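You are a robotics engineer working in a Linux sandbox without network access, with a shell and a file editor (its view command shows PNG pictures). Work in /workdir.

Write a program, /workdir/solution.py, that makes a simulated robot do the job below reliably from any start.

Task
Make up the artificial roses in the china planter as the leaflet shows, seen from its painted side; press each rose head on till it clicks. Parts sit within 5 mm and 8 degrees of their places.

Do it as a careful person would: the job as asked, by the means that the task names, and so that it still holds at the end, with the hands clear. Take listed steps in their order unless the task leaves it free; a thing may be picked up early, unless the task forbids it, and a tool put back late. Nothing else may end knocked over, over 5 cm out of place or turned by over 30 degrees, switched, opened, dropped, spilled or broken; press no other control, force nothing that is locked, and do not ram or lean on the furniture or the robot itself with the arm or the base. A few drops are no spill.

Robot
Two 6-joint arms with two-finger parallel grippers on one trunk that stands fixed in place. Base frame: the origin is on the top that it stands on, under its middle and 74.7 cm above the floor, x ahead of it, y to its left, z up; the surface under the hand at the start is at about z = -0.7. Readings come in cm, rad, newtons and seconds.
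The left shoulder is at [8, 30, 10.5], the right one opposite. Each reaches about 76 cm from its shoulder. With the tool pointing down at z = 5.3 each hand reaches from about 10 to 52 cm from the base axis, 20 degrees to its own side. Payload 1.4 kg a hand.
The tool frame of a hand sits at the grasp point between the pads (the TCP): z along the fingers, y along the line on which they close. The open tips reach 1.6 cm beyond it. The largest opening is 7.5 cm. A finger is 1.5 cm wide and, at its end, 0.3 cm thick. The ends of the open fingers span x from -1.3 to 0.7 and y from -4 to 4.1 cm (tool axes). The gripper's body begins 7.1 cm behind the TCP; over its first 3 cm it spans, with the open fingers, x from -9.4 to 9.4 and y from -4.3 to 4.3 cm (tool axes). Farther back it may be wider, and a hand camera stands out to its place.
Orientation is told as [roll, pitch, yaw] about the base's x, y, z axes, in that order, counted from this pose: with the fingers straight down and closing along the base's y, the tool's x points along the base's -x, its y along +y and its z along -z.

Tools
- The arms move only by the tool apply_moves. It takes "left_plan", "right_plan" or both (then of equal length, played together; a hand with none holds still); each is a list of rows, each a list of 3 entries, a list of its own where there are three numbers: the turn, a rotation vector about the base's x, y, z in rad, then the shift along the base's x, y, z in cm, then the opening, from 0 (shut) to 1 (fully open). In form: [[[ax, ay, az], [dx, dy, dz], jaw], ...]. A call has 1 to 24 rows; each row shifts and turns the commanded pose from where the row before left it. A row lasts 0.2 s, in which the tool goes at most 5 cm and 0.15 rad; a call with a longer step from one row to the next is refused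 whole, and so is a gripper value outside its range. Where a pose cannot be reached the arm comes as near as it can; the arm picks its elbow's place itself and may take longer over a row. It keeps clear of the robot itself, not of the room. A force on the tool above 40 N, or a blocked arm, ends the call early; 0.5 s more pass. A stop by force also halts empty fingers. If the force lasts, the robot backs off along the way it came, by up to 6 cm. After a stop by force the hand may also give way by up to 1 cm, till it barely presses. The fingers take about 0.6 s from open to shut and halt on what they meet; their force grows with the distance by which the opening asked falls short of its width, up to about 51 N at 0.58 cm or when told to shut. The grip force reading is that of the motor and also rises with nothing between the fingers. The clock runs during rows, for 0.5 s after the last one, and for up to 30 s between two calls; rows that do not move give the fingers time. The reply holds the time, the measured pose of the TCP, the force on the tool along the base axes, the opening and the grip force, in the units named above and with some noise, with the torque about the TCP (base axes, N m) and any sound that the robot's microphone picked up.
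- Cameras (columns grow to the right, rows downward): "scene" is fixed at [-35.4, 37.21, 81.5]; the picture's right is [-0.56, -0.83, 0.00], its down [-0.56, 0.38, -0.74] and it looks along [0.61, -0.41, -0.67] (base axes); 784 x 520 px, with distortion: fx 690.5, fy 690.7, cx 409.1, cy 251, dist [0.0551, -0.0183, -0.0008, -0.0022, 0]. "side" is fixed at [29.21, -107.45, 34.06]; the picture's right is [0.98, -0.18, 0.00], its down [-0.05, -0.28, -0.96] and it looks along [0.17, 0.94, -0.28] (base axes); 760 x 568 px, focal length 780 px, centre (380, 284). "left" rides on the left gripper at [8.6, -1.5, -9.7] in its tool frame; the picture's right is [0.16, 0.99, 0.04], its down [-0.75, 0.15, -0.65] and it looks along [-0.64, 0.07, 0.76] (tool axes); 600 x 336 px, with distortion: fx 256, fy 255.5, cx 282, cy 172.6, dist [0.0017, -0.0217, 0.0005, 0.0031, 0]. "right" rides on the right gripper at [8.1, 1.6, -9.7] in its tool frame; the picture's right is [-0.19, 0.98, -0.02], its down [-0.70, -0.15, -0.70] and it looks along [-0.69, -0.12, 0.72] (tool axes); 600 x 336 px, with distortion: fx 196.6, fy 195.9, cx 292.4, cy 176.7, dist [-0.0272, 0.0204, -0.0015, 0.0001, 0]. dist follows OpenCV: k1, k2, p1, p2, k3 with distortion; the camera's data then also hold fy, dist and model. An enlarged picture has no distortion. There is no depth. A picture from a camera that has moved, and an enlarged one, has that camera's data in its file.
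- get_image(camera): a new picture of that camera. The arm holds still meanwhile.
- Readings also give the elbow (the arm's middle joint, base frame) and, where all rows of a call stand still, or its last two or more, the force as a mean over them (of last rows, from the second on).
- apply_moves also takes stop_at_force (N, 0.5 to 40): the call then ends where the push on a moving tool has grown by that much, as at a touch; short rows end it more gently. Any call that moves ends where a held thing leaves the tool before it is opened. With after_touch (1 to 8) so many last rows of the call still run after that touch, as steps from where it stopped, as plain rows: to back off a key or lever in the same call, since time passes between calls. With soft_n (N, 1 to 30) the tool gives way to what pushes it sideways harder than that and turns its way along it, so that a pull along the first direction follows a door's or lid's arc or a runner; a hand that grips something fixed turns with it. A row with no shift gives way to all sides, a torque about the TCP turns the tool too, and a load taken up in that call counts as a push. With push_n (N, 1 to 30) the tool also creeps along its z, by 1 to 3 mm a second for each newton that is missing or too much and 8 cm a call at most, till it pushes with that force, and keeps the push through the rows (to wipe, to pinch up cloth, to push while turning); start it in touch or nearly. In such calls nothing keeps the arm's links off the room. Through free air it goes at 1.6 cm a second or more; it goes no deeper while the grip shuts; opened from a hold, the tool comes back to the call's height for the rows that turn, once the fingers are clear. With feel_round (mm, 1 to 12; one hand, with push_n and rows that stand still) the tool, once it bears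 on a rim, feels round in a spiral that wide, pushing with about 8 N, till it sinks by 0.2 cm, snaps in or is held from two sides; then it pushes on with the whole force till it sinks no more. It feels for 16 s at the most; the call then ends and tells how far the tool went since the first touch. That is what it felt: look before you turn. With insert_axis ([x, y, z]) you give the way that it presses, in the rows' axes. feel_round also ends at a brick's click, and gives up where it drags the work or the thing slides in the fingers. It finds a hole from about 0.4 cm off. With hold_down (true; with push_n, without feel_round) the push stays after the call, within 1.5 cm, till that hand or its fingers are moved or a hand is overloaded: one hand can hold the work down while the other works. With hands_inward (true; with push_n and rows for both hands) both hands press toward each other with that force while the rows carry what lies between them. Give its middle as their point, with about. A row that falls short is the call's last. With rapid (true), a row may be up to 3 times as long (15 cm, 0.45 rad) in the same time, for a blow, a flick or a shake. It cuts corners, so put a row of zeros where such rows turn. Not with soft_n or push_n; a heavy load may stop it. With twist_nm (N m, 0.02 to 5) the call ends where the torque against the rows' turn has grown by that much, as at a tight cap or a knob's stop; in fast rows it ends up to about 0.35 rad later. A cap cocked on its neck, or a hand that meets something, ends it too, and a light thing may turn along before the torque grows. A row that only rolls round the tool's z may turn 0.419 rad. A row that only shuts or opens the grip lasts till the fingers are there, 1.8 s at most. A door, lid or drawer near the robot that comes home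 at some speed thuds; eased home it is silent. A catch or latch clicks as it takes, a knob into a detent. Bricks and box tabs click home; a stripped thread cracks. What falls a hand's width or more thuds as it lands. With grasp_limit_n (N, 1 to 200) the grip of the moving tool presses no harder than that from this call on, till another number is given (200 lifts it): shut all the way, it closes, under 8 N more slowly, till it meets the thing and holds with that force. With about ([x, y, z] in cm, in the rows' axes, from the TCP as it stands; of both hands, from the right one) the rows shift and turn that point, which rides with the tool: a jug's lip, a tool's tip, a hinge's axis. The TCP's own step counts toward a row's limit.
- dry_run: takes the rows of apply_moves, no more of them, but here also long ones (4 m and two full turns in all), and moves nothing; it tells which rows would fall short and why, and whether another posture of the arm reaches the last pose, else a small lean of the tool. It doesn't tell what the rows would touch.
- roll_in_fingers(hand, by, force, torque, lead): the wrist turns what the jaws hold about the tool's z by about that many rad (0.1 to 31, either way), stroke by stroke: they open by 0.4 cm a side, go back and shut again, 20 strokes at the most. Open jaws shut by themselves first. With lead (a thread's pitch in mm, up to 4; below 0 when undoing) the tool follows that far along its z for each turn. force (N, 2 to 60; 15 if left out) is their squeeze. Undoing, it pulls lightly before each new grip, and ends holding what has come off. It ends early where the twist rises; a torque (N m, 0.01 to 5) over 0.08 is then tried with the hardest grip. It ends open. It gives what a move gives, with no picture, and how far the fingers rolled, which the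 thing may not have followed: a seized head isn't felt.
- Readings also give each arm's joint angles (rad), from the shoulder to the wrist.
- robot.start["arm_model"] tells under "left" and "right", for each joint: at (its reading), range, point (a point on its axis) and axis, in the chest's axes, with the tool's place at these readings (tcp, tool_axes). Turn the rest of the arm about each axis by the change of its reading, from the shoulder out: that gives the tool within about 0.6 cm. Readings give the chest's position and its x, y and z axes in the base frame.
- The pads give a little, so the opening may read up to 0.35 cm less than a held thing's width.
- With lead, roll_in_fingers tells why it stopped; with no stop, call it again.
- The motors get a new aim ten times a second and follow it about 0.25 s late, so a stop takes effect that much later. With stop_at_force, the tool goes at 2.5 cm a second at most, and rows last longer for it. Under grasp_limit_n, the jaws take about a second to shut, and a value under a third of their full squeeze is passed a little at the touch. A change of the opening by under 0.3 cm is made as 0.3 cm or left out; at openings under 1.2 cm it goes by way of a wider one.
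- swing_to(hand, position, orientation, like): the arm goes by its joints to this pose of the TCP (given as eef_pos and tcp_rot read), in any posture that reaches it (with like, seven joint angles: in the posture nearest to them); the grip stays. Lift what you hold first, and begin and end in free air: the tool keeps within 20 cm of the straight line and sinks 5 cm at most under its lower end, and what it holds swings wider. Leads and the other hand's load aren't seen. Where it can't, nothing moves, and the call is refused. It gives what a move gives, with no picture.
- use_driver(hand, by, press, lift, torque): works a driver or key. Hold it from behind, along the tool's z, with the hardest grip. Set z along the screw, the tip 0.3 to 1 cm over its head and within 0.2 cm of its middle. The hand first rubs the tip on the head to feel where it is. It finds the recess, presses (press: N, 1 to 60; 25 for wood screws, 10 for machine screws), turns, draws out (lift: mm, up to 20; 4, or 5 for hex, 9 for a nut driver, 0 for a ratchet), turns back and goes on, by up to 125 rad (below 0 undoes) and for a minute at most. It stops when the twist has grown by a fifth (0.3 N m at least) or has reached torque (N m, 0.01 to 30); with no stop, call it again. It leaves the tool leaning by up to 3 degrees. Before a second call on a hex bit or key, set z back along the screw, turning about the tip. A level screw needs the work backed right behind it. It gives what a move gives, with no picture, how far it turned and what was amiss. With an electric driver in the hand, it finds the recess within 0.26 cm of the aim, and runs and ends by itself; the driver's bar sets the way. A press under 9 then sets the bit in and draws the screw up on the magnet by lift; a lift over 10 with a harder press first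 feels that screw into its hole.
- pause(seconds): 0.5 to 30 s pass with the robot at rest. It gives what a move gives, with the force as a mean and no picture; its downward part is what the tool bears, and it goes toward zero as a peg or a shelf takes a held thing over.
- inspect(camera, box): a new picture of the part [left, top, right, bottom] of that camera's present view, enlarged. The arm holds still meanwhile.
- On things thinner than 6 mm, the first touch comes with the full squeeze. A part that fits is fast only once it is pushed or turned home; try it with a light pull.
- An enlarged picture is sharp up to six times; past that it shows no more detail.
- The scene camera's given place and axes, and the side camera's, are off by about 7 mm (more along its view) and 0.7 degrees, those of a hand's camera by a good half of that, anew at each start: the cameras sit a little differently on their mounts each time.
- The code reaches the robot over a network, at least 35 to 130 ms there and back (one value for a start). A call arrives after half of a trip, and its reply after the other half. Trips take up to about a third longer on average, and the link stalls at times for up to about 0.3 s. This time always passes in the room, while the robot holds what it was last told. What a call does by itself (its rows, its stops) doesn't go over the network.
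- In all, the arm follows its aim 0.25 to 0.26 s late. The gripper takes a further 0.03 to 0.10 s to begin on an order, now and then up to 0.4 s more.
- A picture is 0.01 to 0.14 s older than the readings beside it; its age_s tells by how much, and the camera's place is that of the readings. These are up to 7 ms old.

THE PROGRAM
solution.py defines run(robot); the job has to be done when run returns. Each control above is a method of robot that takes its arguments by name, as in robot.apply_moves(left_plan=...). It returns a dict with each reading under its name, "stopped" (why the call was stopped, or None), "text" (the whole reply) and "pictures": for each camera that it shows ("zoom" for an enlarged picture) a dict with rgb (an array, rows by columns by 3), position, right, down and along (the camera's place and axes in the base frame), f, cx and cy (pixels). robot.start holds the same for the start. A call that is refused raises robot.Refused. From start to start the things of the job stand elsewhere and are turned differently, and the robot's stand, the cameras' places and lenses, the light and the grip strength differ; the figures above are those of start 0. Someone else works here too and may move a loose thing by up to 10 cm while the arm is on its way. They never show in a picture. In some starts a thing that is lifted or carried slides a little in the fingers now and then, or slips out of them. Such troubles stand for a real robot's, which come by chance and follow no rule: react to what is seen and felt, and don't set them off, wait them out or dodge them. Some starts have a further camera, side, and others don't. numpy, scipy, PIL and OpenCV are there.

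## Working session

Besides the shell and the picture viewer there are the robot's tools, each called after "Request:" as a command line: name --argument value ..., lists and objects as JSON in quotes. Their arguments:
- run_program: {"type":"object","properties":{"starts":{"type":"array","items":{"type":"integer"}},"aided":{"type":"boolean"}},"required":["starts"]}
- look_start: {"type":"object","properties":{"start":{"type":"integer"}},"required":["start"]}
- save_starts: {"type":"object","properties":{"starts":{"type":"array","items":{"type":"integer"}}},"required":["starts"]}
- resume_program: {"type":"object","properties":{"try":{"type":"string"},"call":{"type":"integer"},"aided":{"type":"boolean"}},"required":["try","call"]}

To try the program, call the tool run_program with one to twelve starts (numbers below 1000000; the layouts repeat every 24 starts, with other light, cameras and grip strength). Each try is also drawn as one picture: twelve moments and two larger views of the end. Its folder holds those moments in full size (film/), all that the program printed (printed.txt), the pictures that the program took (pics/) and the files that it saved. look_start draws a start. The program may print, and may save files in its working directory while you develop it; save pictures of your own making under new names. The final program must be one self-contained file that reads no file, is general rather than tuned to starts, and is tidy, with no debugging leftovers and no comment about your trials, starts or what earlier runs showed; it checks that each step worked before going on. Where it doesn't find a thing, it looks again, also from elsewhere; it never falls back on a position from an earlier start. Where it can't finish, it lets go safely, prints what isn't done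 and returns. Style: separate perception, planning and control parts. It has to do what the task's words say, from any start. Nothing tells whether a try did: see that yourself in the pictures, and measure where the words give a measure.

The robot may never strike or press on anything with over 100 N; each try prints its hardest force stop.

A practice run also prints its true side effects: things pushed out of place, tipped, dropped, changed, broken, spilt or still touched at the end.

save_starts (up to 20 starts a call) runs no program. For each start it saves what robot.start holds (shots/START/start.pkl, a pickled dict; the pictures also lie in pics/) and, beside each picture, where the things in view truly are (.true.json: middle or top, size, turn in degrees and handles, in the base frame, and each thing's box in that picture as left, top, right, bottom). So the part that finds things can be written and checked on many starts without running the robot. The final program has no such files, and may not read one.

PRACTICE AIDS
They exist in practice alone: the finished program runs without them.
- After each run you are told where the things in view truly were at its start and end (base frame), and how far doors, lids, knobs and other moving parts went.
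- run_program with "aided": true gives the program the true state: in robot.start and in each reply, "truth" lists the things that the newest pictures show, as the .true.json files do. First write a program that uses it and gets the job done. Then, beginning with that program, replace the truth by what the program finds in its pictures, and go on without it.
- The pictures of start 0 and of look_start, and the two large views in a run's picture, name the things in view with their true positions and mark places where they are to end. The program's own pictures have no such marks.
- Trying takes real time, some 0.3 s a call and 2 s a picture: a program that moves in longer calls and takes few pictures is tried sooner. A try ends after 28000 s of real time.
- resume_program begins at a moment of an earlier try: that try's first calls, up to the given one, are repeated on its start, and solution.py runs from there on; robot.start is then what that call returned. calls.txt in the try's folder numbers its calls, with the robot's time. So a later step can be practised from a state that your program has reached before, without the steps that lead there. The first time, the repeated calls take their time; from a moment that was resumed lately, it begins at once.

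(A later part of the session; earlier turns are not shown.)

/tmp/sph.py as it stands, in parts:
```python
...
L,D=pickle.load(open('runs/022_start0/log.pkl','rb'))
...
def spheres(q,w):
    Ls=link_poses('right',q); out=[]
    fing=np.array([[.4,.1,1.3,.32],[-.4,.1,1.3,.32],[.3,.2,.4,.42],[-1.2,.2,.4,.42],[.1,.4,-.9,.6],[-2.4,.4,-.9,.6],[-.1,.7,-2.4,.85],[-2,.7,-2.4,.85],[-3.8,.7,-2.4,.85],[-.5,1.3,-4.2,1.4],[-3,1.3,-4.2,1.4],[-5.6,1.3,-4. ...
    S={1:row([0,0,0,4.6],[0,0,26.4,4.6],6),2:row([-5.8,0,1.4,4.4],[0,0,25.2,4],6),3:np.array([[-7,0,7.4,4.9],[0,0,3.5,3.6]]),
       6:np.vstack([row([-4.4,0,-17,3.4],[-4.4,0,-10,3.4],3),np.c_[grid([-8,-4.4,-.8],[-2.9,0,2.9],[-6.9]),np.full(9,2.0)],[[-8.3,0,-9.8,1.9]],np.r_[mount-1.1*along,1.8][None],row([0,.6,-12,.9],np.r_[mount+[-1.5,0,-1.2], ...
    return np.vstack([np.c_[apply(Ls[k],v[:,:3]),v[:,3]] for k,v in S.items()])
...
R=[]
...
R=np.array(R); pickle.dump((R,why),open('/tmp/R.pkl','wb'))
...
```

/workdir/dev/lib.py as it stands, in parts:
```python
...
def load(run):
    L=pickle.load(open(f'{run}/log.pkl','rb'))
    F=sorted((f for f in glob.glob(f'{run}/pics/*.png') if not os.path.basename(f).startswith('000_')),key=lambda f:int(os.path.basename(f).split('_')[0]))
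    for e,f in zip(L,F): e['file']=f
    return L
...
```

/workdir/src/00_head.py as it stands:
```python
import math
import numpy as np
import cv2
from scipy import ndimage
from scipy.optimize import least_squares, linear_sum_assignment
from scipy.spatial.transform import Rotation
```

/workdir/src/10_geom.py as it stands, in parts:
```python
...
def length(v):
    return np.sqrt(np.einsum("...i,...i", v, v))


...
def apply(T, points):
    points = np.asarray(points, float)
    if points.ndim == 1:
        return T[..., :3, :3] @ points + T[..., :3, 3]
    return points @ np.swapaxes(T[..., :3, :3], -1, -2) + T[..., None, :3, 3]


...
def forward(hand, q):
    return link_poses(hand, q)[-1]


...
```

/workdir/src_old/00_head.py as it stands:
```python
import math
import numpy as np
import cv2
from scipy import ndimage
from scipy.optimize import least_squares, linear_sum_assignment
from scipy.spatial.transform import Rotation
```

View /tmp/m.png

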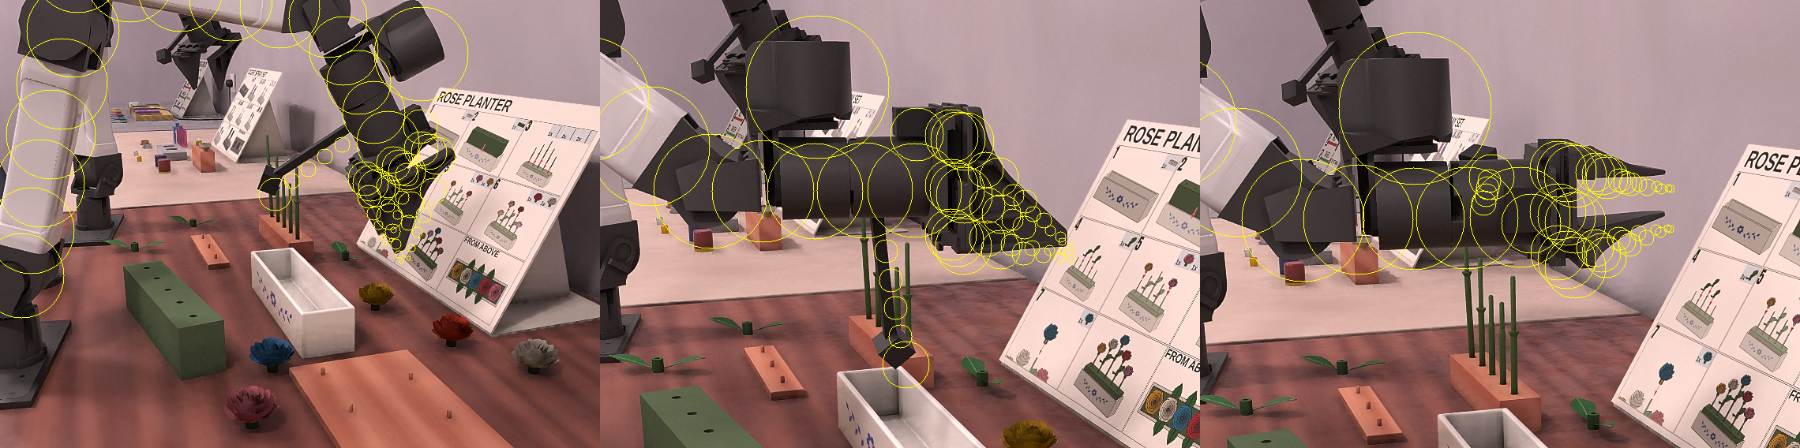

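```bash
cd /workdir && cat >> /tmp/sph.py <<'EOF'
print('---')
for th in ([7,5,3],[7.5,5.5,3],[8,6,4]):
    m=(R[:,:3]>th).all(1); print(th,'pass',m.sum(),'bad',R[m,4].sum(),'lost',(R[~m,4]==0).sum())
m=(R[:,:3]>[7,5,3]).all(1)
for i in np.where(m&(R[:,4]>0))[0]:
    q,t=D[i]; T=forward('right',q); print(q,T[:3,3],apply(T,mount),R[i,:3],re.findall(r'short: (rows? [^(]*)',t),re.findall(r'short by ([\d.]+)',t))
EOF
python3 /tmp/sph.py | sed -n '/---/,$p'
```

```text
---
[7, 5, 3] pass 1229 bad 23.0 lost 74
[7.5, 5.5, 3] pass 1211 bad 18.0 lost 87
[8, 6, 4] pass 1178 bad 15.0 lost 117
[ 1.54 -0.63  2.76  0.53 -0.62 -0.84] [ -0.45 -11.41   2.34] [  8.97 -19.87   3.77] [8.34 8.85 6.45] ['row 6 '] ['4.1']
[-1.02 -0.59  2.58  1.15 -0.17 -1.51] [ 10.96 -41.11   3.51] [  1.72 -44.17  11.74] [ 7.42  5.35 14.52] ['row 6 '] ['0.6']
[-1.33 -0.86  2.77  0.91  0.64  1.07] [  2.31 -43.53   2.54] [ 13.26 -37.4    4.74] [7.21 5.82 8.05] ['row 6 '] ['2.3']
[ 1.67 -0.58  2.52  1.15 -0.25 -1.36] [  4.82 -17.11   4.82] [ 14.87 -19.78  12.18] [8.28 6.01 6.02] ['row 6 '] ['1.6']
[ 1.85 -0.47  2.53  1.15  0.19 -1.25] [  9.83 -16.83   5.04] [ 15.73 -18.65  16.18] [8.8  6.7  4.92] ['row 6 '] ['0.4']
[-1.72 -0.71  2.77  0.67 -0.66 -0.96] [ 10.91 -46.93   2.5 ] [  1.62 -38.34   3.95] [ 7.4   7.72 12.58] ['row 6 '] ['3.0']
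[ 0.92 -0.37  2.76  1.   -0.9  -1.89] [  3.48 -15.97   0.6 ] [ 14.14 -22.92  -0.04] [ 7.25  6.34 12.69] ['row 6 '] ['5.7']
[-1.14 -0.43  2.54  1.04  0.04 -1.09] [  7.24 -43.37   3.09] [ -0.37 -41.43  13.12] [ 8.85  6.87 17.44] ['row 6 '] ['0.7']
[ 1.19  0.03  2.2   1.37 -0.14  0.26] [  7.1  -18.21   7.25] [  4.21 -19.25  19.62] [ 9.97  7.12 12.03] ['row 6 '] ['0.8']
[ 2.19 -0.55  3.   -0.24  0.6   0.4 ] [-1.23 -6.06  1.43] [ -3.91 -18.31  -0.79] [9.56 7.08 4.55] ['row 5, 6 '] ['1.0']
[-1.9  -1.    2.96  0.01 -0.01 -0.  ] [ -2.   -53.74   7.36] [  3.32 -42.74   3.77] [ 9.6   7.23 12.04] ['row 6 '] ['6.6']
[ 0.88 -0.14  2.44  1.22 -0.19  0.44] [  7.41 -20.43   4.62] [  3.63 -20.29  16.79] [ 7.7   6.13 16.95] ['row 6 '] ['3.7']
[ 1.38 -0.16  2.38  1.25 -0.22  0.57] [  1.98 -19.2    5.83] [ -1.81 -20.68  17.9 ] [9.03 7.16 7.08] ['row 6 '] ['4.8']
[ 2.17 -0.05  2.23  0.19  0.56  0.5 ] [-9.05  4.72  8.74] [-12.35  -7.58   8.28] [26.54 21.87  4.75] ['row 5, 6 '] ['0.6']
[ 1.45 -0.39  2.56  1.09 -0.05  0.39] [  4.7  -20.83   2.84] [ -0.08 -26.06  13.43] [7.28 5.44 7.16] ['row 6 '] ['5.1']
[ 1.15 -0.77  2.81  0.59  0.51  0.71] [ 17.88 -17.08   1.67] [  5.51 -19.23   3.85] [ 8.89  8.49 14.2 ] ['row 6 '] ['3.0']
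[2.13 0.13 1.88 0.68 0.48 0.77] [-9.71  4.38  8.94] [-15.08  -6.8   11.84] [29.29 23.47  5.71] ['row 5, 6 '] ['2.4']
[ 2.2   0.1   2.09  1.42  0.32 -0.55] [  3.4  -13.9    9.08] [  4.53 -15.94  21.6 ] [14.28  9.74  7.3 ] ['row 5, 6 '] ['1.3']
[-1.93 -0.36  2.61  0.31 -0.02 -0.03] [ -2.63 -53.47   2.  ] [  2.78 -42.54   5.67] [10.09  9.12 20.06] ['row 6 '] ['0.5']
[-1.84 -0.36  2.66  0.97 -0.85 -1.74] [ 11.69 -45.19   1.78] [ -0.51 -41.56   2.07] [ 9.67  8.5  19.81] ['row 6 '] ['0.5']
[-1.83 -0.03  2.45  1.22 -0.3   0.5 ] [ 10.78 -39.24   4.45] [ 12.99 -39.41  16.99] [ 7.77  6.13 27.  ] ['row 6 '] ['1.5']
[-1.41 -1.14  2.95  0.18 -0.08 -0.03] [ 10.83 -52.91   7.91] [  9.45 -40.74   4.42] [8.46 7.09 4.05] ['row 6 '] ['3.9']
[ 1.52 -0.52  2.98 -0.43 -0.1  -0.05] [ 5.9  -1.34  3.73] [  5.11 -13.7    0.72] [10.82  8.33  3.14] ['row 6 '] ['1.4']
```

```bash
cd /workdir && cat >> /tmp/sph.py <<'EOF'
print('===')
from scipy.optimize import differential_evolution
S=np.array([spheres(q,2.6) for q,t in D]); y=R[:,4]>0; ok=(S[:,12:,2]-S[:,12:,3]).min(1)>-.6; S=S[ok]; y=y[ok]; H=S[:,12:].copy()
up=(length(H[:,:,None,:3]-S[:,None,:6,:3])).min(2)
def f(x,show=False):
    r=H[...,3].copy(); r[:,15]+=x[7]
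    box=(length(np.maximum(np.abs(H[...,:3]-[6,-30,0])-[x[0],x[1],x[2]],0))-r).min(1)-x[3]
    u=(up-r).min(1)-x[4]; m=(length(S[...,:2])-S[...,3]).min(1)-x[5]; mf=(np.hypot(length(H[...,:2]),np.maximum(H[...,2]-9,0))-r).min(1)-x[6]
    p=np.min([box,u,m,mf],0)<0
    if show: print(x,'missed',(y&~p).sum(),'lost',(p&~y).sum(),y.sum(),len(y))
    return 3*(y&~p).sum()+(p&~y).sum()
r=differential_evolution(f,[(0,8),(0,12),(0,12),(0,6),(3,7),(1,6),(3,9),(0,3)],maxiter=40,popsize=10,seed=0,polish=False); f(r.x,1)
EOF
python3 /tmp/sph.py | sed -n '/===/,$p'
```

```text
===
[2.14 8.79 3.31 3.04 4.67 1.71 3.35 0.04] missed 6 lost 50 193 1402
```

```bash
cd /workdir && python3 - <<'EOF'
import pickle,numpy as np,json
np.set_printoptions(precision=2,suppress=True,linewidth=200)
A=[]
for s in range(40):
    d=pickle.load(open(f'shots/{s}/start.pkl','rb')); A.append(np.r_[d['left_eef_pos'],d['left_tcp_rot'],d['right_eef_pos'],d['right_tcp_rot']])
A=np.array(A); print(A.min(0),A.max(0),sep='\n')
print({k:(v if k!='rgb' else v.shape) for k,v in d['pictures']['left'].items()})
L,D=pickle.load(open('runs/022_start0/log.pkl','rb')); print({k:(v if k!='rgb' else v.shape) for k,v in L[0][2].items()})
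print(json.load(open('runs/020_start0/pics/171_zoom.json')))
print(json.load(open('shots/13/pics/000_scene.true.json'))['things'][:16:3])
EOF
cat dev/tab.py | head -30; cat exp/base1.py | sed -n 1,60p
```

```text
[ 15.87  22.04  10.47  -0.01  -0.02  -0.    20.72 -51.89  11.96  -0.     0.    -0.01]
[ 39.98  63.1   14.2    0.03   0.03   0.01  39.95 -29.37  12.82   0.01   0.04   0.02]
{'position': array([21.32, 35.92, 21.25]), 'right': array([-0.22,  0.97, -0.03]), 'down': array([0.78, 0.2 , 0.6 ]), 'along': array([ 0.59,  0.11, -0.8 ]), 'f': 188.4, 'cx': 310.0, 'cy': 166.6, 'fy': 187.9, 'dist': array([ 0.  ,  0.01, -0.  , -0.  ,  0.  ]), 'model': 'radial', 'age_s': 0.107, 'rgb': (336, 600, 3)}
{'position': array([  29.21, -107.45,   34.06]), 'right': array([ 0.98, -0.18,  0.  ]), 'down': array([-0.05, -0.28, -0.96]), 'along': array([ 0.17,  0.94, -0.28]), 'f': 893.6, 'cx': 435.2, 'cy': 325.2, 'age_s': 0.059, 'rgb': (568, 760, 3)}
{'position': [14.53, 32.72, 15.01], 'right': [0.2572, 0.9639, -0.0696], 'down': [0.6333, -0.1138, 0.7655], 'along': [0.73, -0.2411, -0.6395], 'f': 757.2, 'cx': 337.8, 'cy': 517.2, 'age_s': 0.036}
[{'name': 'china planter', 'centre': [34.7, 10.6, 2.7], 'size': [28.8, 7.1, 6.2], 'yaw': -42.0, 'tilt': 0, 'foot_top_z': [-0.4, 5.8], 'box': [338, 257, 437, 294]}, {'name': 'medium flower stem', 'centre': [30.9, 44.6, 8.4], 'size': [1.2, 1.2, 16.3], 'yaw': -76.0, 'tilt': 1, 'foot_top_z': [0.2, 16.6], 'box': [305, 183, 311, 224]}, {'name': 'leaf pair', 'centre': [37.6, 35.0, 0.6], 'size': [3.1, 12.0, 2.0], 'yaw': -168.0, 'tilt': 0, 'foot_top_z': [-0.4, 1.6], 'box': [335, 227, 365, 242]}, {'name': 'short flower stem', 'centre': [32.0, 40.3, 6.6], 'size': [0.8, 0.8, 12.7], 'yaw': -76.0, 'tilt': 0, 'foot_top_z': [0.2, 12.9], 'box': [318, 199, 322, 229]}, {'name':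 'white rose head', 'centre': [36.3, -14.0, 2.5], 'size': [5.2, 5.2, 3.8], 'yaw': -89.0, 'tilt': 0, 'foot_top_z': [0.7, 4.4], 'box': [460, 311, 478, 329]}]
import pickle, json, glob, numpy as np
for i in range(0,26):
    s=pickle.load(open(f'shots/{i}/start.pkl','rb'))
    th={}
    for f in glob.glob(f'shots/{i}/pics/*.true.json'):
        for t in json.load(open(f))['things']:
            th[(t['name'],tuple(t['centre']))]=t
    am=s['arm_model']
    print(i,'sh',am['left']['point'][0][:2],am['right']['point'][0][:2],'side' if 'side' in s['pictures'] else '', 'L',np.round(s['left_eef_pos']).astype(int),'R',np.round(s['right_eef_pos']).astype(int), 'f',[int(s['pictures'][k]['f']) for k in('left','right','scene')], s['pictures']['left']['rgb'].shape[:2])
    o=''
    for (n,c),t in sorted(th.items()):
        n={'china planter':'PL','stem block':'BL','rose planter leaflet':'LF','leaf pair':'lf'}.get(n,n[:3])
        o+=f" {n}({c[0]:.0f},{c[1]:.0f}"+(f";{t['yaw']:.0f}" if n in('PL','BL','LF','lf') else '')+(f" T{t['tilt']}" if t['tilt']>3 else '')+')'
    print(o)

import pickle, time
def read_pose(r,h):
    return pose(Rotation.from_euler('xyz',r[h+'_tcp_rot']).as_matrix()@TOOL_DOWN,r[h+'_eef_pos'])
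def read_q(r,h):
    a=r[h+'_joint angles']; sg=SIDE[h]
    return np.array([-sg*a[0],a[1],a[3],a[4],-sg*(a[5]-np.pi/2),-sg*a[6]])
def cam_pose(p): return pose(np.c_[p['right'],p['down'],p['along']],p['position'])
class X:
    def __init__(s,robot):
        s.robot=robot; s.r=robot.start; s.log=[]; s.jaw={'left':1,'right':1}
        s.q={h:solve_joints(h,read_pose(s.r,h)) for h in SIDE}
        s.mount={h:inverse(read_pose(s.r,h))@cam_pose(s.r['pictures'][h]) for h in SIDE}
        s.cams=s.r['pictures']; s.n=0
    def rows(s,h,rows,**k):
        for i in range(0,len(rows),24):
            s.r=s.robot.apply_moves(**{h+'_plan':rows[i:i+24]},**k)
            for key in s.r:
                if 'reach' in key or 'sound' in key: print(key,s.r[key])
            if s.r['stopped']: print('STOP',s.r['stopped']); break
        return s.r
    def goq(s,h,q):
        q0=s.q[h]
        n=1
        while True:
            Ts=[forward(h,q0+(q-q0)*t) for t in np.linspace(0,1,n+1)]
            rows=[[list(rot_log(b[:3,:3]@a[:3,:3].T)),list(b[:3,3]-a[:3,3]),s.jaw[h]] for a,b in zip(Ts,Ts[1:])]
            if max(np.linalg.norm(r[0]) for r in rows)<0.14 and max(np.linalg.norm(r[1]) for r in rows)<4.5: break
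            n+=1
        s.q[h]=q
        return s.rows(h,rows)
    def go(s,h,T):
        q=solve_joints(h,T)
        if q is None: print('unreach',h,T[:3,3]); return None
        return s.goq(h,q)
    def proj(s,cam,P,T=None):
        c=s.cams[cam]
        C=((read_pose(s.r,cam) if T is None else T)@s.mount[cam]) if cam in SIDE else cam_pose(c)
        L=apply(inverse(C),P)
        return np.c_[c['f']*L[:,0]/L[:,2]+c['cx'],c['f']*L[:,1]/L[:,2]+c['cy']],L[:,2]
    def zoom(s,cam,P,tag=''):
        uv,_=s.proj(cam,np.array(P)); H,W=s.cams[cam]['rgb'].shape[:2]
        b=[max(0,uv[:,0].min()),max(0,uv[:,1].min()),min(W,uv[:,0].max()),min(H,uv[:,1].max())]
        return s.box(cam,b,tag)
    def box(s,cam,b,tag=''):
        try: r=s.robot.inspect(camera=cam,box=[int(v) for v in b]) if b is not None else s.robot.get_image(camera=cam)
        except s.robot.Refused as e: print('refused',e); return
        p=r['pictures']['zoom' if b is not None else cam]; s.n+=1
        s.log.append(dict(n=s.n,cam=cam,tag=tag,pic={k:v for k,v in p.items() if k!='rgb'},r={k:v for k,v in s.r.items() if k not in('pictures','text')},cmd=dict(s.q),box=b))
        pickle.dump(s.log,open('log.pkl','wb'))
        return p
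np.set_printoptions(precision=3,suppress=True,linewidth=200)
```

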